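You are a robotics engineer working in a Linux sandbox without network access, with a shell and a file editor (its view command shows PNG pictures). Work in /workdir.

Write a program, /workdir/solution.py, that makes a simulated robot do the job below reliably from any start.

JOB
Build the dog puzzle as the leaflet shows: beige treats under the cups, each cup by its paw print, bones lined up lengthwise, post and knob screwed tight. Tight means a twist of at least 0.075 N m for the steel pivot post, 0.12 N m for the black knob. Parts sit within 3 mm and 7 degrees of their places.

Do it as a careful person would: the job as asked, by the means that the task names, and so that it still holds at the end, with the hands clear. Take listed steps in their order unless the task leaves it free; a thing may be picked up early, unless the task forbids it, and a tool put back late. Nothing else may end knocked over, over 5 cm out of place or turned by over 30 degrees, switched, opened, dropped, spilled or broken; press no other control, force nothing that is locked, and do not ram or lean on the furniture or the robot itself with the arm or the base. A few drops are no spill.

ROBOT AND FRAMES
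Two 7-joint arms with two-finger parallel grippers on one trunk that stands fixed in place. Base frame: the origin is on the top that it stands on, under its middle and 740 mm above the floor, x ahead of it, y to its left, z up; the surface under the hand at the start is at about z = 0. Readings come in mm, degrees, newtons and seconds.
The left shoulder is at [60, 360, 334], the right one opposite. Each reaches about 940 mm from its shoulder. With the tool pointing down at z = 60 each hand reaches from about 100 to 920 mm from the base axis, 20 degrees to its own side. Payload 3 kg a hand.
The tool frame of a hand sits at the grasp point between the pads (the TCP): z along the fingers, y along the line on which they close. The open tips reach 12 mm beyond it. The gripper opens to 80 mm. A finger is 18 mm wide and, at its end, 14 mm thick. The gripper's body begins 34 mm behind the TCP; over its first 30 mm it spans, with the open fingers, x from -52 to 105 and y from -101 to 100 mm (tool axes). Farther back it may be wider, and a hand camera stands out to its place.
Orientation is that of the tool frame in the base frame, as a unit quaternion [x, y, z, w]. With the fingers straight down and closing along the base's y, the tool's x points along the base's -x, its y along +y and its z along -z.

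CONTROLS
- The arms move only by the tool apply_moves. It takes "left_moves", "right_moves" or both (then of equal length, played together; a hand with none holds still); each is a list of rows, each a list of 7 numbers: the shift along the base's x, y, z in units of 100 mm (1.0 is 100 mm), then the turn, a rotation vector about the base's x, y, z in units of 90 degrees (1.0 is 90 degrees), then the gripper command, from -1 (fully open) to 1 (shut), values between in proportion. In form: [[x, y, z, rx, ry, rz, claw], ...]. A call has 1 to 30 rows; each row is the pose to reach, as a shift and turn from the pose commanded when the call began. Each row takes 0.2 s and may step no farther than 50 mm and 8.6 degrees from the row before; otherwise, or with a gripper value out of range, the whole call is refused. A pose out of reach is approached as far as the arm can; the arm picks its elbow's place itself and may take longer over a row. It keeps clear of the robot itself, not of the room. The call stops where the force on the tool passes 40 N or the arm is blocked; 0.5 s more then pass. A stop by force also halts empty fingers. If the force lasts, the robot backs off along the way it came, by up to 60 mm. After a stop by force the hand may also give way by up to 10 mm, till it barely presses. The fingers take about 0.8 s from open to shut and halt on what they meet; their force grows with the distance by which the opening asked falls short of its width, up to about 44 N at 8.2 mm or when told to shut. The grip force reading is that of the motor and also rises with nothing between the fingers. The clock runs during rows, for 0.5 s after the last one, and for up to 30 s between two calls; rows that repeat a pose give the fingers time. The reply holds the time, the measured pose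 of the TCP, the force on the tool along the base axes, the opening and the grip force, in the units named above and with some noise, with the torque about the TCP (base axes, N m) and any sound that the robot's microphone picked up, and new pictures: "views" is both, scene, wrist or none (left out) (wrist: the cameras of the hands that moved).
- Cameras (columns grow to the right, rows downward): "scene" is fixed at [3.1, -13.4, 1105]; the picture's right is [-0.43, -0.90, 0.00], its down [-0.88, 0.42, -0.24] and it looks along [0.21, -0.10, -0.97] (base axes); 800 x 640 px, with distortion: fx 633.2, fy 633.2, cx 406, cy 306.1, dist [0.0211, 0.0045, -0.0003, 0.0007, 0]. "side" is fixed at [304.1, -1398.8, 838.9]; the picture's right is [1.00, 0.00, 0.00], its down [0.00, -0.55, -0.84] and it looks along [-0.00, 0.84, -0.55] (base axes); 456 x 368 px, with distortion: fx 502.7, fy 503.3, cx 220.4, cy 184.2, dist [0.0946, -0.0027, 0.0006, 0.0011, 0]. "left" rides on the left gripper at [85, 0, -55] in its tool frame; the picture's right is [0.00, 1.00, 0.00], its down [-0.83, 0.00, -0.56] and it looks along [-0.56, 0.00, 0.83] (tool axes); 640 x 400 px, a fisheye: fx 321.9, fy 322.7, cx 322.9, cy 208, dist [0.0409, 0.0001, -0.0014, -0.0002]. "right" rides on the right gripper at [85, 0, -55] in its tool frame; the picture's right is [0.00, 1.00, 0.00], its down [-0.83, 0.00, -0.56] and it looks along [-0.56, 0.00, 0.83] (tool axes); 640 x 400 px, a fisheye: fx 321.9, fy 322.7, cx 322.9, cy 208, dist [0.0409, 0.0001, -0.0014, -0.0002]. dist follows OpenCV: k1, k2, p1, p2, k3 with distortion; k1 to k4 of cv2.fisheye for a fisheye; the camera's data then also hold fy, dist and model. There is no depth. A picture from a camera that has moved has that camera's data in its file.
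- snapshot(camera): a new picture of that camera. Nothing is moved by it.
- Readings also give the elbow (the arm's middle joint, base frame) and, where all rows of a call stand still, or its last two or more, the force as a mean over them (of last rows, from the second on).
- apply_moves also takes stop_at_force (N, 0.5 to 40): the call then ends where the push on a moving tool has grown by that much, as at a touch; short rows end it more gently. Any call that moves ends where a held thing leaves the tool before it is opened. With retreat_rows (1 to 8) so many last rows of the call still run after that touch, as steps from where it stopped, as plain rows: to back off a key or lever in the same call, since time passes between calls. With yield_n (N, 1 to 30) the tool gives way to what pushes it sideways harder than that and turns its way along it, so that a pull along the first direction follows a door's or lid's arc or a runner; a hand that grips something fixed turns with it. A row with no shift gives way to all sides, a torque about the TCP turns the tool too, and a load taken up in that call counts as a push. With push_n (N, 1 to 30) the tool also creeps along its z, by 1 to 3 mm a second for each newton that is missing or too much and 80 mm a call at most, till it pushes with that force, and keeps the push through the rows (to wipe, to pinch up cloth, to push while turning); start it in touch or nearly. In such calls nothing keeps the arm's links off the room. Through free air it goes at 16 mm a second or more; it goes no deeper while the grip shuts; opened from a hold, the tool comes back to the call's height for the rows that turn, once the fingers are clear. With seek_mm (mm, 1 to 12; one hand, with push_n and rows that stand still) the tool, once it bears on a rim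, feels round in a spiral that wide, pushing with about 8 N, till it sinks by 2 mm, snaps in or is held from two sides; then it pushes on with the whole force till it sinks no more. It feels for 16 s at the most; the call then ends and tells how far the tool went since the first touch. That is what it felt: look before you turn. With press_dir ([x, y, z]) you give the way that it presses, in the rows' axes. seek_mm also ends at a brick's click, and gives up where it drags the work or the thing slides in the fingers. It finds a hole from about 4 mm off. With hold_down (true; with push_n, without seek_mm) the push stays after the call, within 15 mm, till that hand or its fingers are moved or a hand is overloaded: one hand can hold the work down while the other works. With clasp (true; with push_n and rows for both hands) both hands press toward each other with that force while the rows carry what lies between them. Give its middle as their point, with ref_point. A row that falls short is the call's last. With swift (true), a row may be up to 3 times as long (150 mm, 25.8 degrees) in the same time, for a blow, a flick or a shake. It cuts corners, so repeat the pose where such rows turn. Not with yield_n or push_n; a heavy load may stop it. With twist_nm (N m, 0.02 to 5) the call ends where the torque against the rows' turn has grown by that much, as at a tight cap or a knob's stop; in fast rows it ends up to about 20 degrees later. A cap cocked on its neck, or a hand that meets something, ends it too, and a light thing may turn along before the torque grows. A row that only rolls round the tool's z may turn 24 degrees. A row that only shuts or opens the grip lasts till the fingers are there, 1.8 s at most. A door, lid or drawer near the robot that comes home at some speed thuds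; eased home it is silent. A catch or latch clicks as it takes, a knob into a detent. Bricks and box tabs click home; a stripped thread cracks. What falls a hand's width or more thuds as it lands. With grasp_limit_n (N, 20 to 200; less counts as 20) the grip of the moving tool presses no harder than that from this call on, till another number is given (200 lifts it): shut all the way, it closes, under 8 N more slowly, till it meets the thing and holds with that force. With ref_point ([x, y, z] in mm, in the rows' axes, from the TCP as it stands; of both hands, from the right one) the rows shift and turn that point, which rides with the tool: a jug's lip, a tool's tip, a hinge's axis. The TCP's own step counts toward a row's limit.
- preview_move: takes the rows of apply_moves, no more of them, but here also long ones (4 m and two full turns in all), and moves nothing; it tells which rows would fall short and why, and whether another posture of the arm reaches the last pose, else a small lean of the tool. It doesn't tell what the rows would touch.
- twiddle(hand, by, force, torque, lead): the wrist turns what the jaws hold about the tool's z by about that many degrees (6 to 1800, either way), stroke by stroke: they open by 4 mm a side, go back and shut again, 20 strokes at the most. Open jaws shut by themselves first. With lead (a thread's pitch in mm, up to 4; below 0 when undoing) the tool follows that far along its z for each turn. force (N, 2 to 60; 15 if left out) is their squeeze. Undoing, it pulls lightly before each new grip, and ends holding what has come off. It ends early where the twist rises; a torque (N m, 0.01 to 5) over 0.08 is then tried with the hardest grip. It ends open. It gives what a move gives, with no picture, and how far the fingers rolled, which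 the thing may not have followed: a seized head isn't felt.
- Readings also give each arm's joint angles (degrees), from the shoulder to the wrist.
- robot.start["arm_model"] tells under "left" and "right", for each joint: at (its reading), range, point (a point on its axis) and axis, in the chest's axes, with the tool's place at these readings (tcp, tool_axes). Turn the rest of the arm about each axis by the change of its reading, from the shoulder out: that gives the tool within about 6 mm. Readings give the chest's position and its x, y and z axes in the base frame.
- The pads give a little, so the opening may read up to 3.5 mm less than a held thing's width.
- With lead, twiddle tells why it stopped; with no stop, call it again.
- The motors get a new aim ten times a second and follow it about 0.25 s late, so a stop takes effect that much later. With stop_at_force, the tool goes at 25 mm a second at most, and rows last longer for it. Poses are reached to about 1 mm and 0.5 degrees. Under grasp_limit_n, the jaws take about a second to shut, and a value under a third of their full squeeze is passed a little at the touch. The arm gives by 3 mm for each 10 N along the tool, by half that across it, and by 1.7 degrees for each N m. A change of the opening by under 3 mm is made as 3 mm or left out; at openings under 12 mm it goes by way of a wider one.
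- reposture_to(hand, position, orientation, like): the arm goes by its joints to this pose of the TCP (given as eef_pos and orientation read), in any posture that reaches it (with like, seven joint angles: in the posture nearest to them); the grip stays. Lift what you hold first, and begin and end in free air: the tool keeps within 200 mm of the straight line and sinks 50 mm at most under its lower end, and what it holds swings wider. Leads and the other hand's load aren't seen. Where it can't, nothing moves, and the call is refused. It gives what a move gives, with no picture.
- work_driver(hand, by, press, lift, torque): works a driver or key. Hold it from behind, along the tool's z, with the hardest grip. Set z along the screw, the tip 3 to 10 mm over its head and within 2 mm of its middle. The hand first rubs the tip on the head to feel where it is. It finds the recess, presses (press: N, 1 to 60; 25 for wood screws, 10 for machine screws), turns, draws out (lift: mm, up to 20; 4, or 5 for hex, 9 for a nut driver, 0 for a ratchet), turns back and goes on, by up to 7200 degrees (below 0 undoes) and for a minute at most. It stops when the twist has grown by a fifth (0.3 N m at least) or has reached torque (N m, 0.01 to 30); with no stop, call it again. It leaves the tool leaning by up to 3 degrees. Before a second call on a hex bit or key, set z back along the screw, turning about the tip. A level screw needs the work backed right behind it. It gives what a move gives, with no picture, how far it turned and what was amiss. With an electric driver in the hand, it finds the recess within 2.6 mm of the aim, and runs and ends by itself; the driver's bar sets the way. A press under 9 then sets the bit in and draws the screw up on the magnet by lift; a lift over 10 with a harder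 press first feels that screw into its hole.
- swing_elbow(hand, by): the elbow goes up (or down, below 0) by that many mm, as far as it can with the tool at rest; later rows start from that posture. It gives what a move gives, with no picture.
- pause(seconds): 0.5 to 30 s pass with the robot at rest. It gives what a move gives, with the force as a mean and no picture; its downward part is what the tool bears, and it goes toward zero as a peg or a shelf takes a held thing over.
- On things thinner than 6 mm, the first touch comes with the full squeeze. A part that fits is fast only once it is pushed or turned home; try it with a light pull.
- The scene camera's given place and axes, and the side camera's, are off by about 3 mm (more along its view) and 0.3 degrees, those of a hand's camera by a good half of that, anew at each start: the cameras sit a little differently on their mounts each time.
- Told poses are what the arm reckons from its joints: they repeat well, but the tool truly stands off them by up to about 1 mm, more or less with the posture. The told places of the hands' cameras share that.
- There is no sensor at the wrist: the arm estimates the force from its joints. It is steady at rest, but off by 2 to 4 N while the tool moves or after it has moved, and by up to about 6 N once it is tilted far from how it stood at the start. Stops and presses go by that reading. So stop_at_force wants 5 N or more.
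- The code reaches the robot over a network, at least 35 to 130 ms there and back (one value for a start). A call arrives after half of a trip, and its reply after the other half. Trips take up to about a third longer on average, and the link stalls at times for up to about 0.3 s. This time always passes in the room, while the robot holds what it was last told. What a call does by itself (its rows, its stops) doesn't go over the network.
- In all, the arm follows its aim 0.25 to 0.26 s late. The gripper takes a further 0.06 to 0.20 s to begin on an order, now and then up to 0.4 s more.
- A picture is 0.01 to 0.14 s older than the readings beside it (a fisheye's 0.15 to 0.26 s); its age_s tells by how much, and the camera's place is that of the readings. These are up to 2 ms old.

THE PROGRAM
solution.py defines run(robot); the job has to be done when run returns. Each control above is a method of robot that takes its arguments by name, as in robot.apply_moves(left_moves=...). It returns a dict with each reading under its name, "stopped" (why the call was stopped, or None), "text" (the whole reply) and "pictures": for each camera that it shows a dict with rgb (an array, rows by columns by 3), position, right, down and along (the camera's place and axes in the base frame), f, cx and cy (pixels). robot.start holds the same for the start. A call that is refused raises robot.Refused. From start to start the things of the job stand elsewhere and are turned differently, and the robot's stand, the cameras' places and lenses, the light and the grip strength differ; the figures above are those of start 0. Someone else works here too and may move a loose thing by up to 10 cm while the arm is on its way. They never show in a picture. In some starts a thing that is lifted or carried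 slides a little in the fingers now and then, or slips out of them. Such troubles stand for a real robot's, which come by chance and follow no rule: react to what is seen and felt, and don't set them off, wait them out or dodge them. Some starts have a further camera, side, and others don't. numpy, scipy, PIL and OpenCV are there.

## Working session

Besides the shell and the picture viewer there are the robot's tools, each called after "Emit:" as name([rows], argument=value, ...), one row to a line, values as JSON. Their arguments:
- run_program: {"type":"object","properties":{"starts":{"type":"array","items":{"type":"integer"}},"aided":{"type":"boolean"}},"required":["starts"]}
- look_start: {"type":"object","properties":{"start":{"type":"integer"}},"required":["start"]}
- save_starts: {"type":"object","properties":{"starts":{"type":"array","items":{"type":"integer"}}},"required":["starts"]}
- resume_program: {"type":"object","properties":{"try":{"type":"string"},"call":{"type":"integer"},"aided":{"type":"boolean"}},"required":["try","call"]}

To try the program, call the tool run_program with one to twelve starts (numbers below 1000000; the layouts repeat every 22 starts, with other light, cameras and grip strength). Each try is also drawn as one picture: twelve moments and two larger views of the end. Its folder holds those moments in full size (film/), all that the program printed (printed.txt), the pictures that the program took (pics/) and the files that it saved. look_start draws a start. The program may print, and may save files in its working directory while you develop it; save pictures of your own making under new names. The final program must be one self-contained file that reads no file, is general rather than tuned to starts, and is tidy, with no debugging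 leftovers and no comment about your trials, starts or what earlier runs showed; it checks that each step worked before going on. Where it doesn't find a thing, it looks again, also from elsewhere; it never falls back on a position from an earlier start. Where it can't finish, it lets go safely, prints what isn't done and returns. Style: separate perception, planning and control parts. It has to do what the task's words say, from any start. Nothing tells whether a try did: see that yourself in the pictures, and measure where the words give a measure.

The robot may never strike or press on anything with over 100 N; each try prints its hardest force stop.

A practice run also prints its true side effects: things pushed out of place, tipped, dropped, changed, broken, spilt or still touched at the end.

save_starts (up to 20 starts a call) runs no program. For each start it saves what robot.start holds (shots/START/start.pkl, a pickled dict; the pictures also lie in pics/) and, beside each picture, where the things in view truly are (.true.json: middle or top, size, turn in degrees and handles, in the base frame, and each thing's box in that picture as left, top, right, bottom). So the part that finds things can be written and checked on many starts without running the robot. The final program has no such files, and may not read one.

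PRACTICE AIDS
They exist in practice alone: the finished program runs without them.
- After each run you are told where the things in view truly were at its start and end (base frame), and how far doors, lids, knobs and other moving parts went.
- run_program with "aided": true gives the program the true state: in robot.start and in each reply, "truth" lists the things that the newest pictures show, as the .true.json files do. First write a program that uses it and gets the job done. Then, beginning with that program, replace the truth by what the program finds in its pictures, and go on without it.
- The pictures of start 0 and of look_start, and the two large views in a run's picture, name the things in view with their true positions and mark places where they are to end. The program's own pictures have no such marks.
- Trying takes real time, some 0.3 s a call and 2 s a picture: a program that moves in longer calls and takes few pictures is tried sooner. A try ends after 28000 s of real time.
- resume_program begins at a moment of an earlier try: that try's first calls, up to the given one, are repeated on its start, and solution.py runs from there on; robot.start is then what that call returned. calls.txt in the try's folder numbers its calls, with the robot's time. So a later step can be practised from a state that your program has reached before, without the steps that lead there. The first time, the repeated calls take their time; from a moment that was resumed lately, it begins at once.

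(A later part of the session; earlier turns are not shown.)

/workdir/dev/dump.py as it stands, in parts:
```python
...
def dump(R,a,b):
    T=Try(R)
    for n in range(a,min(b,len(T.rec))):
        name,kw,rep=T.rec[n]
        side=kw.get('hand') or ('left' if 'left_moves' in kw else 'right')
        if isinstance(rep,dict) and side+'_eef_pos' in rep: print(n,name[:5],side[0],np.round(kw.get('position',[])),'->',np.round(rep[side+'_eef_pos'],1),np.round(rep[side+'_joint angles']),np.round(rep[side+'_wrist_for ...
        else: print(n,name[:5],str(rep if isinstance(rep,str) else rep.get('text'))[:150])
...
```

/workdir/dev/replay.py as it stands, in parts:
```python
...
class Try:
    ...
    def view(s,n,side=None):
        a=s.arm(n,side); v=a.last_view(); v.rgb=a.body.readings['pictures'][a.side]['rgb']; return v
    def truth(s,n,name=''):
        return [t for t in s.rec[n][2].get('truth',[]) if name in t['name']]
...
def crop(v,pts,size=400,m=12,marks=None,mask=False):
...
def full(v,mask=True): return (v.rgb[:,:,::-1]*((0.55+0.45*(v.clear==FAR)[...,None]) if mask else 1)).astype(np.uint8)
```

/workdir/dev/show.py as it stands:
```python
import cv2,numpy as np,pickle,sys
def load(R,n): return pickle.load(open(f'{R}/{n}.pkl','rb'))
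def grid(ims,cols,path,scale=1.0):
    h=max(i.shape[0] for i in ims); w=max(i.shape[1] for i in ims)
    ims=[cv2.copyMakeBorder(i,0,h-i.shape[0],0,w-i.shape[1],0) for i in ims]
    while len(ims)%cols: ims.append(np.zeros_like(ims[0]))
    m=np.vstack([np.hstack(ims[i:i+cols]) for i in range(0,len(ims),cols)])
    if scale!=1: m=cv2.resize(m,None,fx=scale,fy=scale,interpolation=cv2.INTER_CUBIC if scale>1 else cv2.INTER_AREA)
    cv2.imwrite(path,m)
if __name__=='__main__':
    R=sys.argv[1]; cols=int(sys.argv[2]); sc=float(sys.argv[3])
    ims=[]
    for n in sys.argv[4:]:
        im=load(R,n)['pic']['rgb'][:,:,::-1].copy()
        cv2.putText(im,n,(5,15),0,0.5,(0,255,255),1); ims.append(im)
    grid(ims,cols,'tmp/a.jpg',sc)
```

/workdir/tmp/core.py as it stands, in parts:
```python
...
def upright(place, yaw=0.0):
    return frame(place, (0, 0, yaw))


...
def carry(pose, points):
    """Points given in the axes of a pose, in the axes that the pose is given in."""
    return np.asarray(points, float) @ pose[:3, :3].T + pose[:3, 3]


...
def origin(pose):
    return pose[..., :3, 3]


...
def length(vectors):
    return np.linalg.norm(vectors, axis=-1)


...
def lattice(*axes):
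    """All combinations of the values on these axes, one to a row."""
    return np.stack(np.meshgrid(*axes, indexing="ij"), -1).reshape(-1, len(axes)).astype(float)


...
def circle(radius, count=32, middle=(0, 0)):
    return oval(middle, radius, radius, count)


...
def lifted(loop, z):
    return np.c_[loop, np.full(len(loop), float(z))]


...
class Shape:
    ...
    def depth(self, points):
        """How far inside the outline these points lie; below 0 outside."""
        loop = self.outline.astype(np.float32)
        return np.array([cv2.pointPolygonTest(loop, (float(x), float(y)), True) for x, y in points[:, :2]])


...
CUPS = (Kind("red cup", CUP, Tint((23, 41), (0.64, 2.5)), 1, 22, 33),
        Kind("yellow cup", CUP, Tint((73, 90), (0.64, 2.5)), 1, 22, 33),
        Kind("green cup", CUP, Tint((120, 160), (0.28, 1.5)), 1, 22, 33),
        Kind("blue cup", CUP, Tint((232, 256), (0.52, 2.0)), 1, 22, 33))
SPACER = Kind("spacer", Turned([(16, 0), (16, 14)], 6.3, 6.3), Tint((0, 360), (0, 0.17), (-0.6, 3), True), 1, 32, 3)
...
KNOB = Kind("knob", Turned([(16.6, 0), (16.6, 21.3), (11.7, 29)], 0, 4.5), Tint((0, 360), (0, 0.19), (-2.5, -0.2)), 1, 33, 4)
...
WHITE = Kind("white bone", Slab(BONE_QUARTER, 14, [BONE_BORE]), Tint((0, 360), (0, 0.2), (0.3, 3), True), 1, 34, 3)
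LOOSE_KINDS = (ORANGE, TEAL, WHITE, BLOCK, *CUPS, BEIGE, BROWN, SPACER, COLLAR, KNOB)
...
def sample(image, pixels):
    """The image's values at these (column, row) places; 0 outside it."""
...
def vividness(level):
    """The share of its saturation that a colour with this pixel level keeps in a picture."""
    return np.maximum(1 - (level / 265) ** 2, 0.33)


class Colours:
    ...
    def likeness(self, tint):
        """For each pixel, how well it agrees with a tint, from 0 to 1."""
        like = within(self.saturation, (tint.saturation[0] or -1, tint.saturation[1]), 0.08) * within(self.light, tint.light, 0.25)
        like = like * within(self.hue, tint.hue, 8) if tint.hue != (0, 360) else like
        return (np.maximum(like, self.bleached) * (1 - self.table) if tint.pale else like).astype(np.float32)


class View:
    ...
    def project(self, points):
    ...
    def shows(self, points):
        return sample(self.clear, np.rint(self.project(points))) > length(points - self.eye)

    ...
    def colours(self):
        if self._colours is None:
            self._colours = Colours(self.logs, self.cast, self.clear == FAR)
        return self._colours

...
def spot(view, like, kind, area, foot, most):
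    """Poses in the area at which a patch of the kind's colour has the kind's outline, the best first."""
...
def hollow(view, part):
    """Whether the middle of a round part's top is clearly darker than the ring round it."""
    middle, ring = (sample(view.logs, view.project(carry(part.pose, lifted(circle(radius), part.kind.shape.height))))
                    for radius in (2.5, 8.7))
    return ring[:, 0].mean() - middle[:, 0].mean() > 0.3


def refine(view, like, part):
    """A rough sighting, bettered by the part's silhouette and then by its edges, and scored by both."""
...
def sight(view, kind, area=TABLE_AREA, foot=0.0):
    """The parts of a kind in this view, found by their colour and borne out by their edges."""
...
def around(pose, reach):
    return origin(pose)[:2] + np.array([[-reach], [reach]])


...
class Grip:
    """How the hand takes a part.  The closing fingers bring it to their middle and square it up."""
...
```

```bash
cd /workdir && N=12 python3 dev/sum.py 046 | cut -c1-170 | grep -v "plan \|stopped: stopped in row 3\|steer"; python3 dev/acc.py 046
```

```text
== 046_start310
 9 spacer   |#171 t408    stopped: stopped in row 1 (left hand): the held thing left the tool; the commanded pose is now the measured one
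 9 spacer   |#171 t408 SLIP apply_moves left [497.7 -247.1 52.5] from [497.4 -247.1 45.1] w 0.00
 9 spacer   |#171 t408 PRINT the part slipped out of the fingers
== 046_start311
 7 green cup|#147 t278 lower True 4.95 [0.4 -0.1 4.9] [-0.3 -1.3 1.6]
 7 green cup|#148 t281 seek [-0.6 0.1 -0.5]
 18 knob    |#351 t883 twiddle True 710.00 [300.1, -184.6, 135.5]
== 046_start313
 4 red cup  |#85 t175 seen [355.5 271.8 0.0] 0.68 77.22 False
 9 spacer   |#183 t425 lower True 36.68 [0.1 -0.1 36.7] [0.9 1.1 0.1]
 9 spacer   |#184 t429 seek [-0.5 0.4 -1.4]
 13 teal bon|#254 t545    pv: left hand would fall short: row 6 (row 6: joint 2, 7 at its end (1 is at the shoulder); short by 23.0 mm and 125.
 13 teal bon|#257 t546    pv: left hand would fall short: row 6 (row 6: joint 2, 7 at its end (1 is at the shoulder); short by 22.0 mm and 125.
 14 brown tr|#283 t592 rest brown treat [0.4 2.9 3.4] 0.00 0.50 1.00
 15 brown tr|#298 t617 rest brown treat [1.6 3.2 4.1] 0.00 0.64 1.00
== 046_start314
 9 spacer   |#172 t406 seen [475.8 140.3 0.0] 0.34 0.00 True
 9 spacer   |#183 t424 lower True 36.70 [-0.5 -0.7 36.7] [-0.6 -0.3 3.0]
 9 spacer   |#184 t429 seek [-0.6 -0.2 -1.4]
 13 teal bon|#267 t587 bottom [285.4 -523.0 -0.2] 0.05 0.65 [-14.1 0.3 18.9]
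 13 teal bon|#267 t587 PRINT the teal bone isn't between the fingers
 13 teal bon|#278 t606 SLIP reposture_to right [228.9 -506.7 105.2] from [209.6 -524.4 97.9] w 23.70
 13 teal bon|#278 t606 PRINT the right arm was stopped: stopped (right hand): the held thing left the tool; the commanded pose is now the measu
 15 brown tr|#329 t698 rest brown treat [1.1 3.3 3.3] 0.00 0.75 1.00
== 046_start316
 7 green cup|#139 t275 bottom [602.6 136.4 -0.8] 0.00 0.98 [-0.0 -0.3 45.8]
 7 green cup|#139 t275 PRINT the green cup isn't between the fingers
 7 green cup|#154 t300 lower True 4.67 [-0.3 -0.3 4.7] [0.7 0.0 1.8]
 7 green cup|#155 t302 seek [-0.2 0.6 -1.1]
 14 brown tr|#281 t599 rest brown treat [1.3 3.0 3.3] 0.00 0.64 1.00
== 046_start318
 0 beige tre|#20 t61 seen [325.7 243.2 0.0] 0.72 6.56 False
 1 beige tre|#35 t86 seen [303.3 360.0 0.0] 0.68 7.83 False
 10 orange b|#187 t423 SLIP apply_moves left [192.7 -226.7 92.2] from [192.5 -226.0 47.3] w 0.00
 10 orange b|#187 t423 PRINT the part slipped out of the fingers
 10 orange b|#197 t440 held [0.0 -0.7 -2.5] [0.2 0.3 -0.3] 0.92 0.60 33.80
== 046_start321
 8 post     |#165 t390 twiddle True 322.00 [321.9, -185.8, 102.7]
 13 teal bon|#250 t537 lower True 42.56 [-0.1 -0.2 42.6] [1.9 -0.3 -0.3]
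 13 teal bon|#251 t547 seek [-0.7 -1.4 -8.3]
 14 brown tr|#270 t578 rest brown treat [-1.4 -1.3 0.4] 0.00 0.38 1.00
== 046_start322
 10 orange b|#190 t445 seen [151.8 -487.1 0.0] 0.71 10.55 False
 16 white bo|#309 t657 search white bone [324.2 -272.4] []
 16 white bo|#311 t660 search white bone [375.0 -178.9] []
 16 white bo|#313 t665 search white bone [375.0 -428.9] []
 16 white bo|#317 t672 search white bone [145.0 -178.9] []
 16 white bo|#317 t672 search white bone [145.0 -428.9] []
 16 white bo|#319 t677 search white bone [575.0 -178.9] []
 16 white bo|#323 t688 search white bone [575.0 -428.9] []
 16 white bo|#325 t692 search white bone [375.0 71.1] []
 16 white bo|#327 t696 search white bone [145.0 71.1] []
 16 white bo|#330 t703 search white bone [375.0 -678.9] []
...
 16 white bo|#394 t852 search white bone [450.0 -472.2] [464.0 -461.7 0.0]
 16 white bo|#396 t858 seen [464.0 -461.7 0.0] 0.18 0.00 True
== 046_start323
 7 green cup|#140 t264 held [0.8 0.1 -4.3] [-0.2 0.1 -0.0] 0.81 0.82 20.70
 8 post     |#155 t287 held [-1.7 0.2 -27.6] [0.2 -1.9 0.0] 0.74 0.93 10.80
 8 post     |#158 t291 lower True -2.84 [0.1 -0.1 -2.8] [-0.7 -0.5 1.1]
 8 post     |#166 t384 twiddle True 312.00 [324.1, -129.8, 101.6]
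 14 brown tr|#263 t555 held [-0.8 -0.3 -3.4] [0.1 -0.6 -0.0] 0.86 0.73 22.30
== 046_start325
            |#20 t44 calib right [0.1 0.7 -0.7 -0.2 -0.1 -0.0] 0.84 [294.8 -219.2 -0.0] -95.72
 13 teal bon|#255 t564 lower True 42.75 [-0.0 -0.2 42.7] [-1.6 1.1 2.1]
 13 teal bon|#256 t587 seek [-4.4 -2.9 -8.5]
 13 teal bon|#257 t588 lower True -7.35 [-5.6 -2.2 -7.4] [1.0 -3.3 -0.5]
 13 teal bon|#260 t592 base board [-4.5 -3.0 0.3] 0.06 0.91 0.44
 16 white bo|#306 t676 lower True 28.66 [0.1 0.2 28.7] [0.4 -0.8 0.2]
 16 white bo|#307 t690 seek [-3.2 -0.5 -1.5]
 16 white bo|#311 t695 base board [-3.1 -1.8 0.3] 0.33 0.92 0.43
 17 collar  |#325 t720 lower True 13.99 [0.4 -0.1 14.0] [-0.6 1.3 1.2]
 17 collar  |#326 t724 seek [0.1 0.3 -0.2]
== 046_start326

== 046_start327
 6 yellow cu|#124 t254 bottom [489.3 -173.0 -0.3] 0.00 0.97 [0.4 0.4 45.0]
 6 yellow cu|#124 t254 PRINT the yellow cup isn't between the fingers
 7 green cup|#155 t309 lower True 4.32 [0.2 -0.2 4.3] [-0.9 0.7 1.5]
 7 green cup|#156 t312 seek [0.1 0.4 -1.0]
 16 white bo|#329 t716 lower True 29.30 [0.5 0.2 29.3] [2.0 1.9 -2.0]
 16 white bo|#330 t728 seek [-1.4 -0.4 -0.7]
046_start310 bei 2.1 1.2 1.3 1.4 | cup 2.3 1.2 0.7 0.8 | bro 1.4 1.0 1.0 0.0 | bon 0.0 0.0 0.0
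046_start311 bei 0.6 0.5 0.5 1.0 | cup 0.6 0.5 0.5 0.6 | bro 0.6 1.0 0.6 1.0 | bon 1.0 1.0 1.0
046_start313 bei 1.1 2.1 2.0 1.8 | cup 1.1 0.3 1.1 1.5 | bro 0.8 1.8 0.7 1.0 | bon 0.0 0.0 1.4
046_start314 bei 1.9 1.0 0.5 0.6 | cup 1.3 1.0 0.9 0.5 | bro 1.2 2.2 0.9 1.2 | bon 1.0 1.0 1.4
046_start316 bei 0.9 0.4 1.1 0.5 | cup 0.8 0.4 1.1 1.5 | bro 1.0 2.9 0.3 1.9 | bon 0.0 0.0 1.0
046_start318 bei 1.4 1.4 1.0 0.0 | cup 1.0 1.0 1.0 0.0 | bro 1.0 1.0 0.0 1.4 | bon 0.0 1.0 1.0
046_start321 bei 1.8 0.8 0.9 0.6 | cup 1.8 1.7 1.8 0.6 | bro 1.0 1.0 2.6 1.1 | bon 1.0 0.0 1.0
046_start322 bei 1.7 1.1 0.6 0.8 | cup 0.8 1.8 0.4 0.5 | bro 1.1 2.3 2.0 0.3 | bon 1.0 1.4 1.0
046_start323 bei 0.5 2.3 0.8 0.6 | cup 1.3 1.3 1.4 0.6 | bro 1.2 1.0 0.2 0.8 | bon 0.0 0.0 0.0
046_start325 bei 0.3 2.4 0.5 0.8 | cup 1.2 1.5 0.5 0.8 | bro 1.4 1.5 0.7 0.4 | bon 0.0 1.0 0.0/-2
046_start326 bei 0.6 1.6 0.3 0.8 | cup 0.7 0.3 1.3 0.6 | bro 1.0 1.1 1.0 0.6 | bon 1.0 1.0 0.0
046_start327 bei 0.5 0.6 1.0 1.4 | cup 1.5 0.6 0.6 0.5 | bro 0.9 0.9 1.9 0.6 | bon 1.0 1.4 0.0
```

```bash
cd /workdir && cat dev/replay.py; ls dev; python3 - <<'E'
import json,glob
d=json.load(open(glob.glob('shots/0/pics/*scene.true.json')[0]))
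print(type(d), (d if isinstance(d,list) else d.get('things',d))[:2] if isinstance(d,list) else {k:str(v)[:300] for k,v in d.items()})
E
```

```text
"""Offline access to a try: rec(R)[n] = (name, kwargs, reply) of call n; view(R,n,side) builds a View."""
import sys,glob,pickle,os,re; sys.path.insert(0,'/workdir/dev'); sys.path.insert(0,'/workdir')
import numpy as np, cv2
src=open('/workdir/tmp/core.py').read()
def note(*a): print(*[np.round(v,2) if isinstance(v,(np.ndarray,float)) else v for v in a])
exec(src)
from show import grid
np.set_printoptions(precision=2,suppress=True,linewidth=190)
class Try:
    def __init__(s,R):
        s.R=glob.glob(f'/workdir/runs/{R}*')[0]; s.rec=pickle.load(open(s.R+'/rec.pkl','rb')); s.log=open(s.R+'/log.txt').read().split('\n')
        s.files={}; cnt={}
        fs={c:sorted(glob.glob(f'{s.R}/pics/*_{c}.png'),key=lambda f:int(os.path.basename(f).split('_')[0])) for c in('left','right','scene','side')}
        for n,(name,kw,rep) in enumerate(s.rec):
            if isinstance(rep,dict):
                for c in rep.get('pictures',{}):
                    k=cnt.get(c,0); cnt[c]=k+1
                    if k<len(fs[c]): s.files[n,c]=fs[c][k]
        s.mount={}; s.cast={}
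        for l in s.log:
            m=re.search(r'calib (\w+) \[([^\]]*)\]',l)
            if m: s.mount[m[1]]=np.array(m[2].split(),float)
    def reply(s,n):
        rep=dict(s.rec[n][2]); rep['pictures']={c:dict(p,rgb=cv2.imread(s.files[n,c])[:,:,::-1].copy()) for c,p in rep.get('pictures',{}).items()}
        return rep
    def robot(s):
        class Rb: start=s.rec[0][2]; Refused=KeyError
        return Rb
    def body(s,n):
        b=Body(s.robot()); b.readings=s.reply(n)
        for a in b.arms: a.aim=a.pose; a.mount=s.mount.get(a.side,NO_MOUNT_ERROR)
        return b
    def arm(s,n,side=None):
        b=s.body(n); side=side or [c for c in b.readings['pictures'] if c in('left','right')][0]
        a=b.arms[side=='right']
        if side not in s.cast and s.rec[1][0]=='skipped': s.cast[side]=pickle.load(open(s.R+'/check.pkl','rb'))[0]['arms'][side=='right']['cast']
        if side not in s.cast:
            k=min(k for k,c in s.files if c==side and k>0); a0=s.body(k).arms[side=='right']; s.cast[side]=a0.last_view().cast
        a.cast=s.cast[side]; return a
    def view(s,n,side=None):
        a=s.arm(n,side); v=a.last_view(); v.rgb=a.body.readings['pictures'][a.side]['rgb']; return v
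    def truth(s,n,name=''):
        return [t for t in s.rec[n][2].get('truth',[]) if name in t['name']]
    def calls(s,pat): return [int(l.split()[0][1:]) for l in s.log if re.search(pat,l) and l.startswith('#')]
def crop(v,pts,size=400,m=12,marks=None,mask=False):
    uv=v.project(pts); uv=np.clip(uv,0,(639,399))
    lo=np.maximum(uv.min(0).astype(int)-m,0); hi=uv.max(0).astype(int)+m
    S=size/max(hi-lo); rgb=v.rgb.astype(np.float32)
    if mask: rgb=rgb*(0.6+0.4*(v.clear==FAR)[...,None])
    im=cv2.resize(rgb[lo[1]:hi[1],lo[0]:hi[0],::-1],None,fx=S,fy=S,interpolation=cv2.INTER_CUBIC)
    im=np.clip(im*min(3,235/np.percentile(im,99.5)),0,255).astype(np.uint8)
    for k,mk in enumerate(marks or []):
        for p in (v.project(mk)-lo+.5)*S-.5: cv2.circle(im,(int(round(p[0])),int(round(p[1]))),1,[(255,0,255),(0,255,0),(255,255,0)][k],-1)
    return im
def edges_of(v,shape,pose): return carry(pose,v.visible_edges(shape,pose)[0][:,:3])
def full(v,mask=True): return (v.rgb[:,:,::-1]*((0.55+0.45*(v.clear==FAR)[...,None]) if mask else 1)).astype(np.uint8)
acc.py
base.py
bias.py
calls.py
cam.py
colours.py
drift.py
dump.py
e1.py
e10.py
e11.py
e12.py
e13.py
e2.py
e3.py
e4.py
e5.py
e6.py
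e7.py
e8.py
e9.py
ed.py
events.py
harness.py
jolt.py
jolt2.py
meas.py
pics.py
plot.py
refus.py
replay.py
scen_look.py
scen_topple.py
sheet.py
show.py
sum.py
t_board.py
t_plan.py
t_see.py
v_see.py
why.py
<class 'dict'> {'time_s': '0.0', 'things': "[{'name': 'puzzle board', 'centre': [318.0, -225.0, 15.0], 'size': [324.0, 164.0, 30.0], 'yaw': -89.0, 'tilt': 0, 'foot_top_z': [0.0, 30.0], 'box': [338, 172, 536, 325]}, {'name': 'beige dog treat', 'centre': [156.0, -66.0, 8.0], 'size': [25.0, 25.0, 15.0], 'yaw': 114.0, 'tilt': 0, 'foot_top_z': [0."}
```

```bash
cd /workdir && grep -n "STEP 16" -A6 runs/046_start322/log.txt | cut -c1-200; grep -n "white" runs/046_start322/log.txt | tail -12 | cut -c1-200; ls runs/046_start322/pics | head -30
```

```text
174:#307 t654 STEP 16 white bone
175-#309 t657 search white bone [324.2 -272.4] []
176-#311 t660 search white bone [375.0 -178.9] []
177-#313 t665 search white bone [375.0 -428.9] []
178-#317 t672 search white bone [145.0 -178.9] []
179-#317 t672 search white bone [145.0 -428.9] []
180-#319 t677 search white bone [575.0 -178.9] []
204:#376 t811 search white bone [145.0 -515.5] []
205:#378 t817 search white bone [575.0 -765.5] []
206:#380 t822 search white bone [375.0 -765.5] []
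207:#383 t828 search white bone [145.0 -765.5] []
208:#383 t828 PRINT no white bone is in sight
209:#388 t836 search white bone [144.7 -765.7] []
210:#390 t841 search white bone [220.0 -722.2] []
211:#390 t841 search white bone [220.0 -472.2] []
212:#392 t847 search white bone [450.0 -722.2] []
213:#394 t852 search white bone [450.0 -472.2] [464.0 -461.7 0.0]
214:#394 t852 plan white bone [464.0 -461.7 0.0] right 13.79 -4.69 Grip(width=34, pitch=-24, offset=0.0, side=0.0, skew=0.0, tip=0.0) [-13.4 15.6 0.4 136.0 -4.4 52.2 -4.8] 93.07 direct
223:#409 t882 rest white bone [0.7 0.7 -1.1] -0.18 0.71 1.00
000_left.json
000_left.png
000_right.json
000_right.png
000_scene.json
000_scene.png
000_side.json
000_side.png
002_left.json
002_left.png
002_right.json
002_right.png
003_left.json
003_left.png
003_right.json
003_right.png
011_left.json
011_left.png
013_left.json
013_left.png
016_left.json
016_left.png
021_right.json
021_right.png
024_right.json
024_right.png
027_right.json
027_right.png
032_left.json
032_left.png
```

```bash
cd /workdir && cat > tmp/w.py <<'E'
import sys; sys.path.insert(0,'dev')
from replay import *
T=Try('046_start322'); ims=[]
P=upright((463,-462,0),-5)
for n,side in [(2,'right'),(3,'right'),(313,None),(323,None),(394,None),(396,None)]:
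    v=T.view(n,side); c=v.colours; like=c.likeness(WHITE.tint)
    face=carry(P,lifted(WHITE.shape.face,14)); px=v.project(face)
    print(n,'shows',v.shows(face).mean().round(2),'like',sample(like,px).mean().round(2),'sat',np.percentile(sample(c.saturation,px),[10,50,90]),'hue',np.percentile(sample(c.hue,px),[10,50,90]),'light',np.percentile(sample(c.light,px),[10,50,90]),'rgb',np.median(sample(v.rgb,px),0),'cast',v.cast,[(origin(p.pose).round(),round(p.score,2)) for p in sight(v,WHITE)])
    ims.append(np.hstack([full(v),cv2.cvtColor((like*255).astype(np.uint8),cv2.COLOR_GRAY2BGR)]))
cv2.imwrite('tmp/a.png',cv2.resize(np.vstack([ims[0],ims[2],ims[4],ims[5]]),None,fx=.75,fy=.75))
E
python3 tmp/w.py
```

```text
2 shows 0.59 like 0.22 sat [0.1  0.2  0.25] hue [48.39 55.82 57.23] light [-0.29  0.97  1.23] rgb [132.  131.  123.5] cast [-0.08 -0.07] []
3 shows 1.0 like 0.32 sat [0.19 0.22 0.24] hue [54.08 55.75 56.81] light [1.01 1.14 1.25] rgb [141.  138.5 129.5] cast [-0.08 -0.07] []
313 shows 0.0 like 0.0 sat [0. 0. 0.] hue [0. 0. 0.] light [0. 0. 0.] rgb [0. 0. 0.] cast [-0.06 -0.07] []
323 shows 0.77 like 0.07 sat [0.   0.23 0.26] hue [ 0.   55.62 57.3 ] light [0.   1.32 1.51] rgb [140. 138. 127.] cast [-0.08 -0.07] []
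394 shows 1.0 like 0.59 sat [0.17 0.2  0.21] hue [54.01 55.35 56.56] light [1.26 1.38 1.56] rgb [140.5 140.  133. ] cast [-0.08 -0.07] [(array([ 464., -462.,    0.]), np.float64(0.37))]
396 shows 1.0 like 0.21 sat [0.19 0.23 0.25] hue [54.73 55.8  57.22] light [1.24 1.45 1.62] rgb [149.  147.5 138. ] cast [-0.08 -0.07] []
```

View /workdir/tmp/a.png

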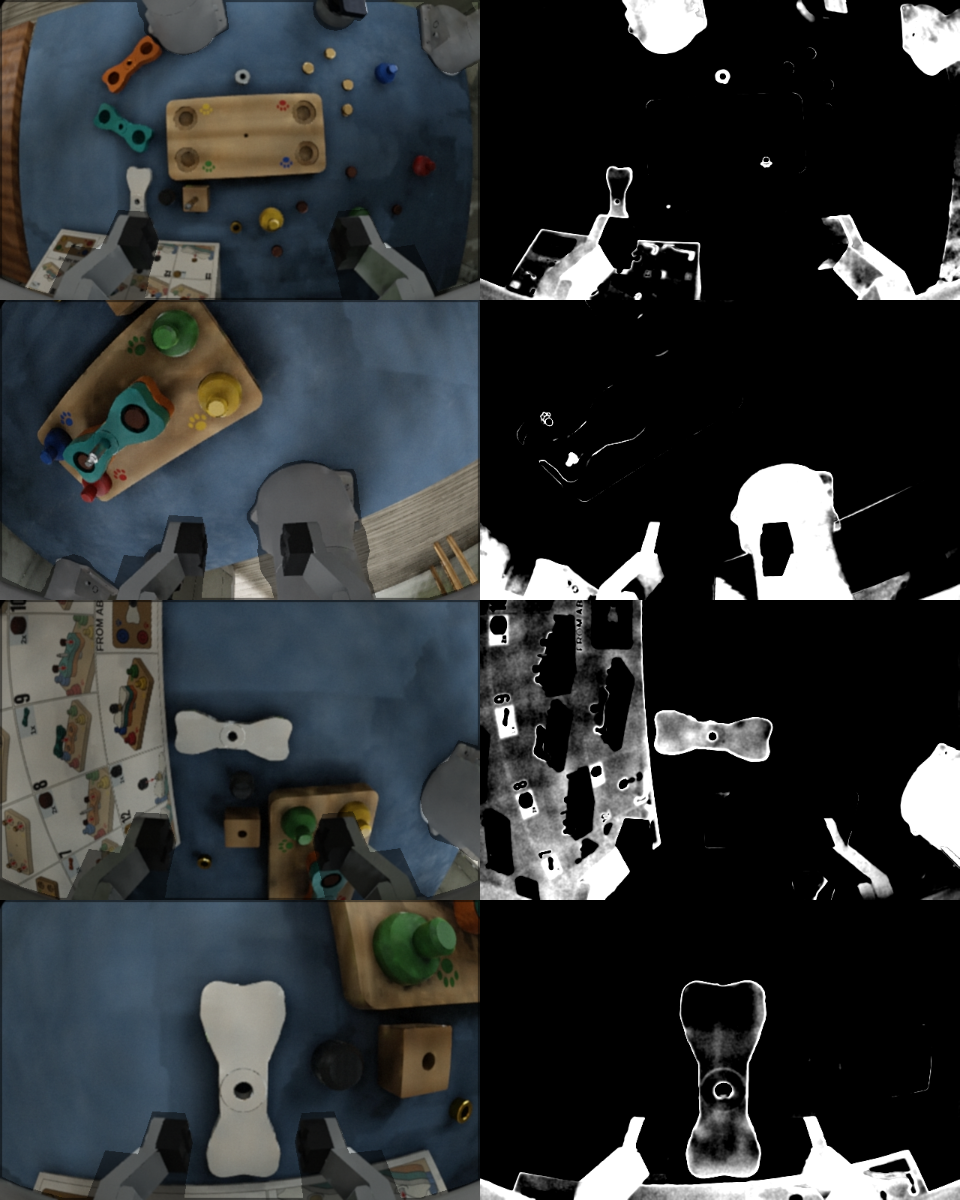

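```bash
cd /workdir && cat > dev/cast.py <<'E'
"""Raw chroma of known things in the survey views of aided tries."""
import sys; sys.path.insert(0,'dev')
from replay import *
rows=[]
for d in sorted(glob.glob('/workdir/runs/04[2-9]_*')+glob.glob('/workdir/runs/03[2-8]_*')+glob.glob('/workdir/runs/05*')):
    try: T=Try(os.path.basename(d))
    except Exception: continue
    if T.rec[1][0]=='skipped' or (2,'left') not in T.files: continue
    tr={}
    for n in (0,2,3):
        for t in T.truth(n): tr.setdefault(t['name'],t)
    if not tr: continue
    for side in('left','right'):
        acc={}
        for n in (2,3):
            v=T.view(n,side)
            def grab(name,pts):
                ok=v.shows(pts)
                if ok.mean()>.5: acc.setdefault(name,[]).append(sample(v.logs,v.project(pts[ok])))
            spots=lifted(lattice(np.arange(150,500,8),np.arange(-400,400,8)),0); lg=sample(v.logs,v.project(spots[v.shows(spots)])); lg=lg[lg[:,0]<np.percentile(lg[:,0],70)]; lg=lg[lg[:,2]<np.percentile(lg[:,2],70)]
            acc.setdefault('table',[]).append(lg)
            for name,t in tr.items():
                P=upright((*t['centre'][:2],0),t['yaw'])
                if name=='puzzle board': grab('board',carry(P,lifted(lattice(np.arange(-50,51,10),np.arange(-60,61,10)),30)))
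                if 'white' in name: grab('white',carry(P,lifted(np.vstack([circle(8,12,(55,0)),circle(8,12,(-55,0))]),14)))
                if 'spacer' in name: grab('spacer',carry(P,lifted(circle(11.5,16),14)))
                if 'knob' in name: grab('knob',carry(P,lifted(circle(6,16),29)))
                if 'orange' in name: grab('orange',carry(P,lifted(np.vstack([circle(3,12,(24,0)),circle(3,12,(-24,0))]),20)))
                if 'teal' in name: grab('teal',carry(P,lifted(np.vstack([circle(3,12,(24,0)),circle(3,12,(-24,0))]),20)))
        rows.append((os.path.basename(d),side,T.cast[side],{k:np.median(np.vstack(x),0) for k,x in acc.items()}))
pickle.dump(rows,open('tmp/cast.pkl','wb')); print(len(rows))
E
python3 dev/cast.py && python3 - <<'E'
import sys; sys.path.insert(0,'dev')
from replay import *
rows=pickle.load(open('tmp/cast.pkl','rb'))
seen=set(); rows=[r for r in rows[::-1] if (r[0][4:],r[1]) not in seen and not seen.add((r[0][4:],r[1]))]
print(len(rows))
for k in('table','board','white','spacer','knob','orange','teal'):
    X=np.array([np.r_[(r[3][k][1:]-r[2])/vividness(np.exp(r[3][k][0])),np.exp(r[3][k][0])] for r in rows if k in r[3]])
    print(k,len(X),'mean',X.mean(0),'sd',X.std(0),'sat pct',np.percentile(length(X[:,:2]),[0,10,50,90,97,100]))
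E
```

```text
114
82
table 82 mean [-0.13 -0.22 62.68] sd [ 0.    0.   14.78] sat pct [0.24 0.24 0.25 0.26 0.26 0.27]
board 82 mean [  0.2    0.44 126.04] sd [ 0.03  0.05 22.65] sat pct [0.34 0.42 0.48 0.54 0.58 0.6 ]
white 58 mean [  0.08   0.09 171.12] sd [ 0.03  0.04 22.28] sat pct [0.01 0.06 0.11 0.17 0.21 0.26]<stdin>:8: RuntimeWarning: Mean of empty slice.
numpy/_core/_methods.py:144: RuntimeWarning: invalid value encountered in scalar divide
  ret = ret.dtype.type(ret / rcount)
numpy/_core/_methods.py:222: RuntimeWarning: Degrees of freedom <= 0 for slice
  ret = _var(a, axis=axis, dtype=dtype, out=out, ddof=ddof,
numpy/_core/_methods.py:180: RuntimeWarning: invalid value encountered in divide
  arrmean = um.true_divide(arrmean, div, out=arrmean,
numpy/_core/_methods.py:214: RuntimeWarning: invalid value encountered in scalar divide
  ret = ret.dtype.type(ret / rcount)
Traceback (most recent call last):
  File "<stdin>", line 8, in <module>
IndexError: too many indices for array: array is 1-dimensional, but 2 were indexed
```

```bash
cd /workdir && python3 - <<'E'
import re
s=open('dev/cast.py').read()
s=s.replace("    if not tr: continue\n","""    if not tr: continue
    for nm in('spacer','knob','collar'):
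        m=[re.search(r'plan %s \\[([^\\]]*)\\]'%nm,l) for l in T.log]; m=[x for x in m if x]
        if m: tr[nm]=dict(centre=np.array(m[0][1].split(),float),yaw=0)
""")
s=s.replace("                if 'orange' in name","                if 'collar' in name: grab('collar',carry(P,lifted(circle(9.3,16),14)))\n                if 'orange' in name")
open('dev/cast.py','w').write(s)
E
python3 dev/cast.py && cat > tmp/w.py <<'E'
import sys; sys.path.insert(0,'dev')
from replay import *
rows=pickle.load(open('tmp/cast.pkl','rb'))
seen=set(); rows=[r for r in rows[::-1] if (r[0][4:],r[1]) not in seen and not seen.add((r[0][4:],r[1]))]
ch=lambda r,k:(r[3][k][1:]-r[2])/vividness(np.exp(r[3][k][0]))
for k in('table','board','white','spacer','knob','collar','orange','teal'):
    X=np.array([np.r_[ch(r,k),np.exp(r[3][k][0])] for r in rows if k in r[3]])
    print(k,len(X),'mean',X.mean(0),'sd',X.std(0),'sat pct',np.percentile(length(X[:,:2]),[0,10,50,90,97,100]))
for k in('white','spacer','knob','orange','teal'):
    R=[r for r in rows if k in r[3]]
    Y=np.array([ch(r,k) for r in R]); A=np.array([np.r_[1,ch(r,'board')-(0.2,0.44)] for r in R])
    c=np.linalg.lstsq(A,Y,rcond=None)[0]; print(k,'resid',(Y-A@c).std(0),'vs',Y.std(0),'coef',c.ravel())
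for r in sorted([r for r in rows if 'white' in r[3]],key=lambda r:-length(ch(r,'white')))[:6]: print(r[0],r[1],r[2],{k:ch(r,k).round(2).tolist() for k in('board','white','spacer','knob') if k in r[3]},np.exp(r[3]['table'][0]).round())
E
python3 tmp/w.py
```

```text
114
table 82 mean [-0.13 -0.22 62.68] sd [ 0.    0.   14.78] sat pct [0.24 0.24 0.25 0.26 0.26 0.27]
board 82 mean [  0.2    0.44 126.04] sd [ 0.03  0.05 22.65] sat pct [0.34 0.42 0.48 0.54 0.58 0.6 ]
white 58 mean [  0.08   0.09 171.12] sd [ 0.03  0.04 22.28] sat pct [0.01 0.06 0.11 0.17 0.21 0.26]
spacer 70 mean [  0.03   0.03 107.99] sd [ 0.02  0.04 23.21] sat pct [0.01 0.02 0.05 0.09 0.11 0.12]
knob 68 mean [ 0.03  0.05 37.41] sd [ 0.03  0.06 14.77] sat pct [0.   0.01 0.06 0.12 0.16 0.27]
collar 66 mean [ 0.18  0.6  62.42] sd [ 0.03  0.12 25.14] sat pct [0.18 0.45 0.65 0.77 0.8  0.81]
orange 58 mean [  0.44   0.85 117.36] sd [ 0.06  0.14 34.29] sat pct [0.62 0.8  0.93 1.17 1.24 1.36]
teal 58 mean [-0.47 -0.23 94.42] sd [ 0.07  0.04 19.5 ] sat pct [0.36 0.42 0.52 0.64 0.67 0.72]
white resid [0.02 0.04] vs [0.03 0.04] coef [ 0.07  0.08  1.46  0.9  -0.44  0.12]
spacer resid [0.01 0.03] vs [0.02 0.04] coef [ 0.03  0.04  0.66  0.13 -0.15  0.17]
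knob resid [0.03 0.05] vs [0.03 0.06] coef [ 0.03  0.05  0.57  0.29 -0.15  0.22]
orange resid [0.05 0.13] vs [0.06 0.14] coef [ 0.43  0.84  1.43  2.83 -0.23 -0.35]
teal resid [0.07 0.04] vs [0.07 0.04] coef [-0.46 -0.23 -0.11 -0.01 -0.46 -0.15]
038_start190 left [-0.05 -0.05] {'board': [0.21, 0.43], 'white': [0.15, 0.21], 'spacer': [0.04, 0.03], 'knob': [0.13, 0.24]} 77.0
046_start322 right [-0.08 -0.07] {'board': [0.25, 0.5], 'white': [0.12, 0.18], 'spacer': [0.07, 0.09], 'knob': [0.07, 0.12]} 48.0
046_start310 right [-0.07 -0.09] {'board': [0.24, 0.49], 'white': [0.12, 0.18], 'spacer': [0.07, 0.09], 'knob': [0.05, 0.05]} 47.0
046_start322 left [-0.06 -0.07] {'board': [0.23, 0.5], 'white': [0.12, 0.17], 'spacer': [0.05, 0.06], 'knob': [0.12, 0.24]} 42.0
045_start183 right [-0.06 -0.05] {'board': [0.22, 0.46], 'white': [0.12, 0.14], 'spacer': [0.06, 0.09], 'knob': [0.04, 0.07]} 57.0
038_start190 right [-0.06 -0.06] {'board': [0.21, 0.43], 'white': [0.11, 0.14], 'spacer': [0.05, 0.03], 'knob': [0.03, 0.01]} 56.0
```

```bash
cd /workdir && cat dev/t_see.py | head -50; cat > dev/tints.py <<'E'
"""Measured colours of each kind, in the survey views and at the close looks, against the tints' limits."""
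import sys; sys.path.insert(0,'dev')
from replay import *
K={k.name:k for k in (*LOOSE_KINDS,)}
rows=[]; done=set()
for d in sorted(glob.glob('/workdir/runs/04[2-9]_*')+glob.glob('/workdir/runs/03[2-8]_*')+glob.glob('/workdir/runs/05*'))[::-1]:
    try: T=Try(os.path.basename(d))
    except Exception: continue
    if T.rec[1][0]=='skipped' or (2,'left') not in T.files or d.split('_')[-1] in done: continue
    done.add(d.split('_')[-1]); kind=None
    for l in T.log:
        m=re.search(r' plan (.*?) \[([^\]]*)\] (left|right) \S+ (\S+) (Grip.*?\))',l)
        if m: kind=K.get(m[1]); head=float(m[4]); skew=float(re.search(r'skew=([-\d.]+)',m[5])[1]); continue
        m=re.search(r'#(\d+) t\d+ seen \[([^\]]*)\] (\S+) (\S+) (\w+)',l)
        if m and kind:
            n=int(m[1]); P=upright(np.array(m[2].split(),float),head-skew if kind.shape.period else 0)
            try: v=T.view(n)
            except Exception: continue
            pts=carry(P,lifted(kind.shape.face[kind.shape.depth(kind.shape.face)>2.5],kind.shape.level)); ok=v.shows(pts)
            if ok.mean()<.5: continue
            px=v.project(pts[ok]); c=v.colours
            rows.append((os.path.basename(d),n,kind.name,float(m[3]),m[5],*[np.median(sample(x.astype(np.float32),np.rint(px))) for x in (c.hue,c.saturation,c.light,c.likeness(kind.tint),c.bleached)]))
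pickle.dump(rows,open('tmp/tints.pkl','wb'))
for name,k in K.items():
    R=[r for r in rows if r[2]==name]
    if not R: continue
    X=np.array([r[5:] for r in R]); S=np.array([r[3] for r in R]); X=X[X[:,4]<.5]
    q=lambda j:np.percentile(X[:,j],[0,3,50,97,100]).round(2 if j else 0).tolist()
    print(f'{name:12}',len(R),'hue',q(0),k.tint.hue,'sat',q(1),k.tint.saturation,'light',q(2),k.tint.light,'score',np.percentile(S,[0,5,50]).round(2).tolist())
E
time python3 dev/tints.py
```

```text
"""Detection on labelled pictures. python3 dev/t_see.py TAG  (uses tmp/core.py) ; compare: python3 dev/t_see.py A B"""
import sys; sys.path.insert(0,'dev')
import os; os.environ['OMP_NUM_THREADS']=os.environ['OPENBLAS_NUM_THREADS']='1'
from colours import *
cv2.setNumThreads(1)
SUN=['042_start202','042_start205','042_start206','042_start214','042_start220','042_start236','042_start239','038_start182','038_start195','038_start196']
DULL=['038_start177','038_start180','038_start183','038_start187','038_start190','038_start197','042_start250','042_start213']
def one(R):
    T=Try(R); extras(T); out=[]; pics=[k for k in T.files if k[1] in('left','right') and k[0]>0]
    seen=T.calls(r' seen | search ') if R[:3]=='038' else []
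    pics=[k for k in pics if k[0]<=3]+([k for k in pics if k[0]>21][:12] if R[:3]=='042' else [k for k in pics if k[0] in seen][:24])
    b=T.truth(2,'board')[0]; board=upright((*b['centre'][:2],0),b['yaw'])
    W=World(board,*find_surroundings([T.view(n,c) for n,c in pics[:4]],board))
    for n,c in pics:
        v=T.view(n,c); allp=things(T,n); arm=T.arm(n,c)
        W.fitted=[Part(NAMES[t['name'].split()[0]],upright((*t['centre'][:2],t['foot_top_z'][0]),t['yaw'])) for t in T.truth(n) if t['foot_top_z'][0]>5 and t['name'].split()[0] in NAMES]
        if n>(T.calls('STEP 8 ') or [999])[0]: allp=allp+[p for _,p in T.extra]
        area=TABLE_AREA if n<=3 else around(arm.pose,130 if arm.pose[2,3]<150 else 250)
        W.loose=[]; W.observe(v,area); vv=v.without([W.board.skin,W.leaflet]); used=set()
        for p in allp:
            hit=[s for s in W.loose if s.kind is p.kind and apart(s.pose,p.pose)<9]; used|=set(map(id,hit))
            top=carry(p.pose,lifted(p.kind.shape.outline,p.kind.shape.level)); xy=origin(p.pose)[:2]
            late=n>(T.calls('STEP 8 ') or [999])[0] and p.kind in OTHER.values()
            if vv.shows(top).mean()>.9 and (xy>area[0]).all() and (xy<area[1]).all() and not (late and not hit):
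                out.append((R,n,c,p.kind.name,tuple(xy.round()),hit[0].score if hit else 0,apart(hit[0].pose,p.pose) if hit else np.nan,length(origin(p.pose)-v.eye),np.exp(sample(v.logs,v.project(carry(p.pose,lifted(p.kind.shape.outline*1.8,0))))[:,0].mean())))
        out+=[(R,n,c,'FP '+s.kind.name,tuple(origin(s.pose)[:2].round()),s.score,np.nan,length(origin(s.pose)-v.eye),0) for s in W.loose if id(s) not in used and not any(s.kind is p.kind and apart(s.pose,p.pose)<30 for p in allp)]
    return out
def report(tag):
    rows=pickle.load(open(f'tmp/see_{tag}.pkl','rb')); print('==',tag)
    for k in sorted({r[3] for r in rows if r[3][:2]!='FP'}):
        s=''
        for name,sel in (('far',lambda r:r[7]>400 and r[8]<120),('near',lambda r:r[7]<=400 and r[8]<120),('sunfar',lambda r:r[7]>400 and r[8]>=120),('sunnear',lambda r:r[7]<=400 and r[8]>=120)):
            sc=np.array([r[5] for r in rows if r[3]==k and sel(r)]); s+=f' {name} {int((sc>0).sum()):3}/{len(sc):3} {sc[sc>0].mean() if (sc>0).any() else 0:.2f}' if len(sc) else ' '*(len(name)+14)
        fp=[r[5] for r in rows if r[3]=='FP '+k]; print(f'{k:13}{s} FP {len(fp)} {max(fp,default=0):.2f}')
if __name__=='__main__':
    if len(sys.argv)==2:
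        import multiprocessing as mp
        with mp.Pool(2) as P: pickle.dump(sum(P.map(one,SUN+DULL,1),[]),open(f'tmp/see_{sys.argv[1]}.pkl','wb'))
    for t in sys.argv[1:]: report(t)Traceback (most recent call last):
  File "/workdir/dev/tints.py", line 13, in <module>
    if m: kind=K.get(m[1]); head=float(m[4]); skew=float(re.search(r'skew=([-\d.]+)',m[5])[1]); continue
                                                         ~~~~~~~~~~~~~~~~~~~~~~~~~~~~~~~~~^^^
TypeError: 'NoneType' object is not subscriptable

real	0m2.036s
user	0m2.093s
sys	0m0.086s
```

```bash
cd /workdir && sed -i "s/skew=float(re.search(r'skew=(\[-\\\\d.\]+)',m\[5\])\[1\])/skew=float((re.search(r'skew=([-\\\\d.]+)',m[5]) or [0,0])[1])/" dev/tints.py && time python3 dev/tints.py
```

```text
orange bone  54 hue [57.0, 58.0, 62.0, 67.0, 73.0] (50, 73) sat [0.7, 0.76, 1.05, 1.19, 1.26] (0.5, 1.6) light [0.02, 0.19, 0.43, 0.57, 0.6] (-0.7, 3) score [0.43, 0.66, 0.81]
teal bone    36 hue [206.0, 206.0, 208.0, 210.0, 210.0] (195, 220) sat [0.4, 0.47, 0.72, 0.79, 0.8] (0.2, 1.5) light [0.22, 0.23, 0.31, 0.48, 0.51] (-0.7, 3) score [0.68, 0.72, 0.81]
white bone   41 hue [18.0, 28.0, 54.0, 237.0, 238.0] (0, 360) sat [0.06, 0.06, 0.11, 0.19, 0.23] (0, 0.2) light [0.06, 0.1, 1.17, 1.42, 1.46] (0.3, 3) score [0.07, 0.14, 0.77]
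red cup      36 hue [33.0, 33.0, 34.0, 35.0, 36.0] (23, 41) sat [0.91, 0.96, 1.08, 1.14, 1.14] (0.64, 2.5) light [-0.75, -0.62, -0.19, -0.06, -0.04] (-3, 3) score [0.46, 0.58, 0.68]
yellow cup   43 hue [77.0, 78.0, 79.0, 81.0, 81.0] (73, 90) sat [0.97, 0.99, 1.11, 1.22, 1.33] (0.64, 2.5) light [-0.14, -0.05, 0.34, 0.61, 0.69] (-3, 3) score [0.61, 0.63, 0.7]
green cup    36 hue [132.0, 133.0, 136.0, 141.0, 142.0] (120, 160) sat [0.44, 0.44, 0.51, 0.56, 0.57] (0.28, 1.5) light [-0.57, -0.57, 0.0, 0.23, 0.26] (-3, 3) score [0.45, 0.6, 0.69]
blue cup     37 hue [242.0, 242.0, 244.0, 248.0, 248.0] (232, 256) sat [0.58, 0.72, 0.81, 0.91, 0.91] (0.52, 2.0) light [-0.57, -0.43, -0.01, 0.15, 0.22] (-3, 3) score [0.55, 0.58, 0.72]
beige treat  142 hue [67.0, 68.0, 71.0, 74.0, 74.0] (62, 83) sat [0.49, 0.53, 0.63, 0.75, 0.8] (0.25, 0.9) light [-0.31, 0.41, 0.62, 0.88, 1.32] (-0.45, 3) score [0.37, 0.59, 0.68]
brown treat  136 hue [42.0, 44.0, 47.0, 51.0, 52.0] (34, 57) sat [0.46, 0.48, 0.56, 0.62, 0.65] (0.25, 0.75) light [-0.7, -0.69, -0.5, -0.3, 0.11] (-1.9, 0.4) score [0.59, 0.6, 0.69]
spacer       39 hue [21.0, 31.0, 62.0, 262.0, 309.0] (0, 360) sat [0.02, 0.03, 0.07, 0.13, 0.13] (0, 0.17) light [-0.2, 0.52, 0.66, 0.86, 0.92] (-0.6, 3) score [0.34, 0.54, 0.73]
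collar       33 hue [76.0, 76.0, 78.0, 80.0, 82.0] (62, 92) sat [0.69, 0.86, 1.0, 1.09, 1.15] (0.33, 1.6) light [-0.86, -0.82, -0.3, 0.09, 0.36] (-2.2, 2) score [0.53, 0.58, 0.69]
knob         50 hue [25.0, 50.0, 62.0, 241.0, 299.0] (0, 360) sat [0.03, 0.03, 0.06, 0.1, 0.12] (0, 0.19) light [-0.93, -0.9, -0.59, -0.29, -0.22] (-2.5, -0.2) score [0.34, 0.41, 0.61]
real	0m42.349s
user	0m41.700s
sys	0m1.049s
```

```bash
cd /workdir && python3 - <<'E'
import pickle,numpy as np
rows=pickle.load(open('tmp/tints.pkl','rb'))
for r in rows:
    if r[3]<0.5 or r[4]=='True': print(r[:5],np.round(r[5:],2))
E
```

```text
('046_start325', 89, 'red cup', 0.46, 'False') [35.02  1.03 -0.26  1.    0.  ]
('046_start322', 396, 'white bone', 0.18, 'True') [55.54  0.23  1.46  0.12  0.  ]
('046_start322', 430, 'knob', 0.41, 'False') [51.2   0.12 -0.57  1.    0.  ]
('046_start314', 172, 'spacer', 0.34, 'True') [63.31  0.11  0.61  1.    0.  ]
('045_start273', 358, 'knob', 0.47, 'False') [ 8.396e+01  4.000e-02 -3.300e-01  1.000e+00  0.000e+00]
('045_start268', 24, 'beige treat', 0.49, 'False') [71.95  0.61  0.59  1.    0.  ]
('045_start214', 39, 'beige treat', 0.37, 'False') [2.4865e+02 6.0000e-02 2.1000e-01 9.0000e-02 1.0000e+00]
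('044_start220', 136, 'green cup', 0.45, 'False') [135.71   0.44  -0.41   1.     0.  ]
('044_start205', 184, 'orange bone', 0.43, 'False') [73.1   1.11  0.34  0.49  0.  ]
('043_start197', 333, 'white bone', 0.14, 'True') [2.3675e+02 1.4000e-01 6.0000e-02 0.0000e+00 0.0000e+00]
('043_start197', 340, 'white bone', 0.07, 'True') [2.3679e+02 1.6000e-01 1.0000e-01 0.0000e+00 0.0000e+00]
('043_start197', 353, 'white bone', 0.15, 'True') [2.3755e+02 1.3000e-01 1.0000e-01 0.0000e+00 0.0000e+00]
('043_start197', 360, 'white bone', 0.07, 'True') [2.3458e+02 1.8000e-01 1.2000e-01 0.0000e+00 0.0000e+00]
('043_start197', 375, 'white bone', 0.16, 'True') [67.19  0.1   0.65  1.    0.  ]
('038_start185', 362, 'knob', 0.34, 'True') [ 8.543e+01  5.000e-02 -2.200e-01  5.600e-01  0.000e+00]
('037_start50', 22, 'knob', 0.36, 'False') [55.6   0.08 -0.75  1.    0.  ]
('037_start50', 92, 'knob', 0.44, 'False') [54.17  0.06 -0.52  1.    0.  ]
('037_start50', 94, 'knob', 0.42, 'False') [57.64  0.07 -0.56  1.    0.  ]
('037_start50', 98, 'knob', 0.45, 'False') [64.07  0.07 -0.51  1.    0.  ]
('037_start50', 102, 'knob', 0.44, 'False') [55.08  0.07 -0.51  1.    0.  ]
('037_start50', 169, 'spacer', 0.4, 'False') [69.66  0.07 -0.2   1.    0.  ]
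('036_start10', 75, 'knob', 0.42, 'False') [52.57  0.08 -0.73  1.    0.  ]
```

```bash
cd /workdir && cat > tmp/w.py <<'E'
import sys; sys.path.insert(0,'dev')
from replay import *
ims=[]
for R,n,kind,xy in(('046_start314',172,SPACER,(475.8,140.3)),('038_start185',362,KNOB,None),('046_start322',430,KNOB,None),('046_start325',89,CUPS[0],None)):
    T=Try(R); v=T.view(n)
    if xy is None: xy=np.array(re.search(r'seen \[([^\]]*)\]',[l for l in T.log if l.startswith(f'#{n} ') and 'seen' in l][0])[1].split(),float)[:2]
    P=upright((*xy,0)); like=v.colours.likeness(kind.tint)
    sp=spot(v,like,kind,around(P,130),0,5); rf=[refine(v,like,p) for p in sp]
    print(R,[(origin(p.pose).round(),round(q.score,2),round(p.score,2),hollow(v,p)) for p,q in zip(rf,sp)])
    pts=carry(P,kind.shape.skin*(2.5,2.5,1)); a=crop(v,pts,300); v.rgb=np.dstack([like*255]*3).astype(np.uint8); b=crop(v,pts,300); ims+=[a,b]
cv2.imwrite('tmp/a.png',grid(ims,4))
E
python3 tmp/w.py
```

```text
046_start314 [(array([469., -19.,   0.]), np.float32(0.68), np.float64(0.05), np.False_), (array([475., 140.,   0.]), np.float32(0.42), np.float64(0.24), np.True_), (array([470.,  80.,   0.]), np.float32(0.38), np.float64(0.0), np.False_), (array([427.,  43.,   0.]), np.float32(0.29), np.float64(0.01), np.False_), (array([504.,  17.,   0.]), np.float32(0.27), np.float64(0.02), np.False_)]
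038_start185 [(array([437.,  16.,   0.]), np.float32(0.54), np.float64(0.09), np.False_), (array([383., 130.,   0.]), np.float32(0.42), np.float64(0.07), np.False_), (array([388.,  79.,   0.]), np.float32(0.4), np.float64(0.06), np.False_), (array([389.,  69.,   0.]), np.float32(0.31), np.float64(0.06), np.False_), (array([438.,  19.,   0.]), np.float32(0.33), np.float64(0.06), np.False_)]
046_start322 [(array([ 452., -391.,    0.]), np.float32(0.74), np.float64(0.41), np.False_), (array([ 457., -361.,    0.]), np.float32(0.53), np.float64(0.07), np.False_), (array([ 417., -339.,    0.]), np.float32(0.31), np.float64(0.04), np.True_), (array([ 422., -314.,    0.]), np.float32(0.31), np.float64(0.06), np.True_)]
046_start325 [(array([338., 264.,   0.]), np.float32(0.82), np.float64(0.46), np.False_)]Traceback (most recent call last):
  File "/workdir/tmp/w.py", line 11, in <module>
    cv2.imwrite('tmp/a.png',grid(ims,4))
                            ~~~~^^^^^^^
TypeError: grid() missing 1 required positional argument: 'path'
```

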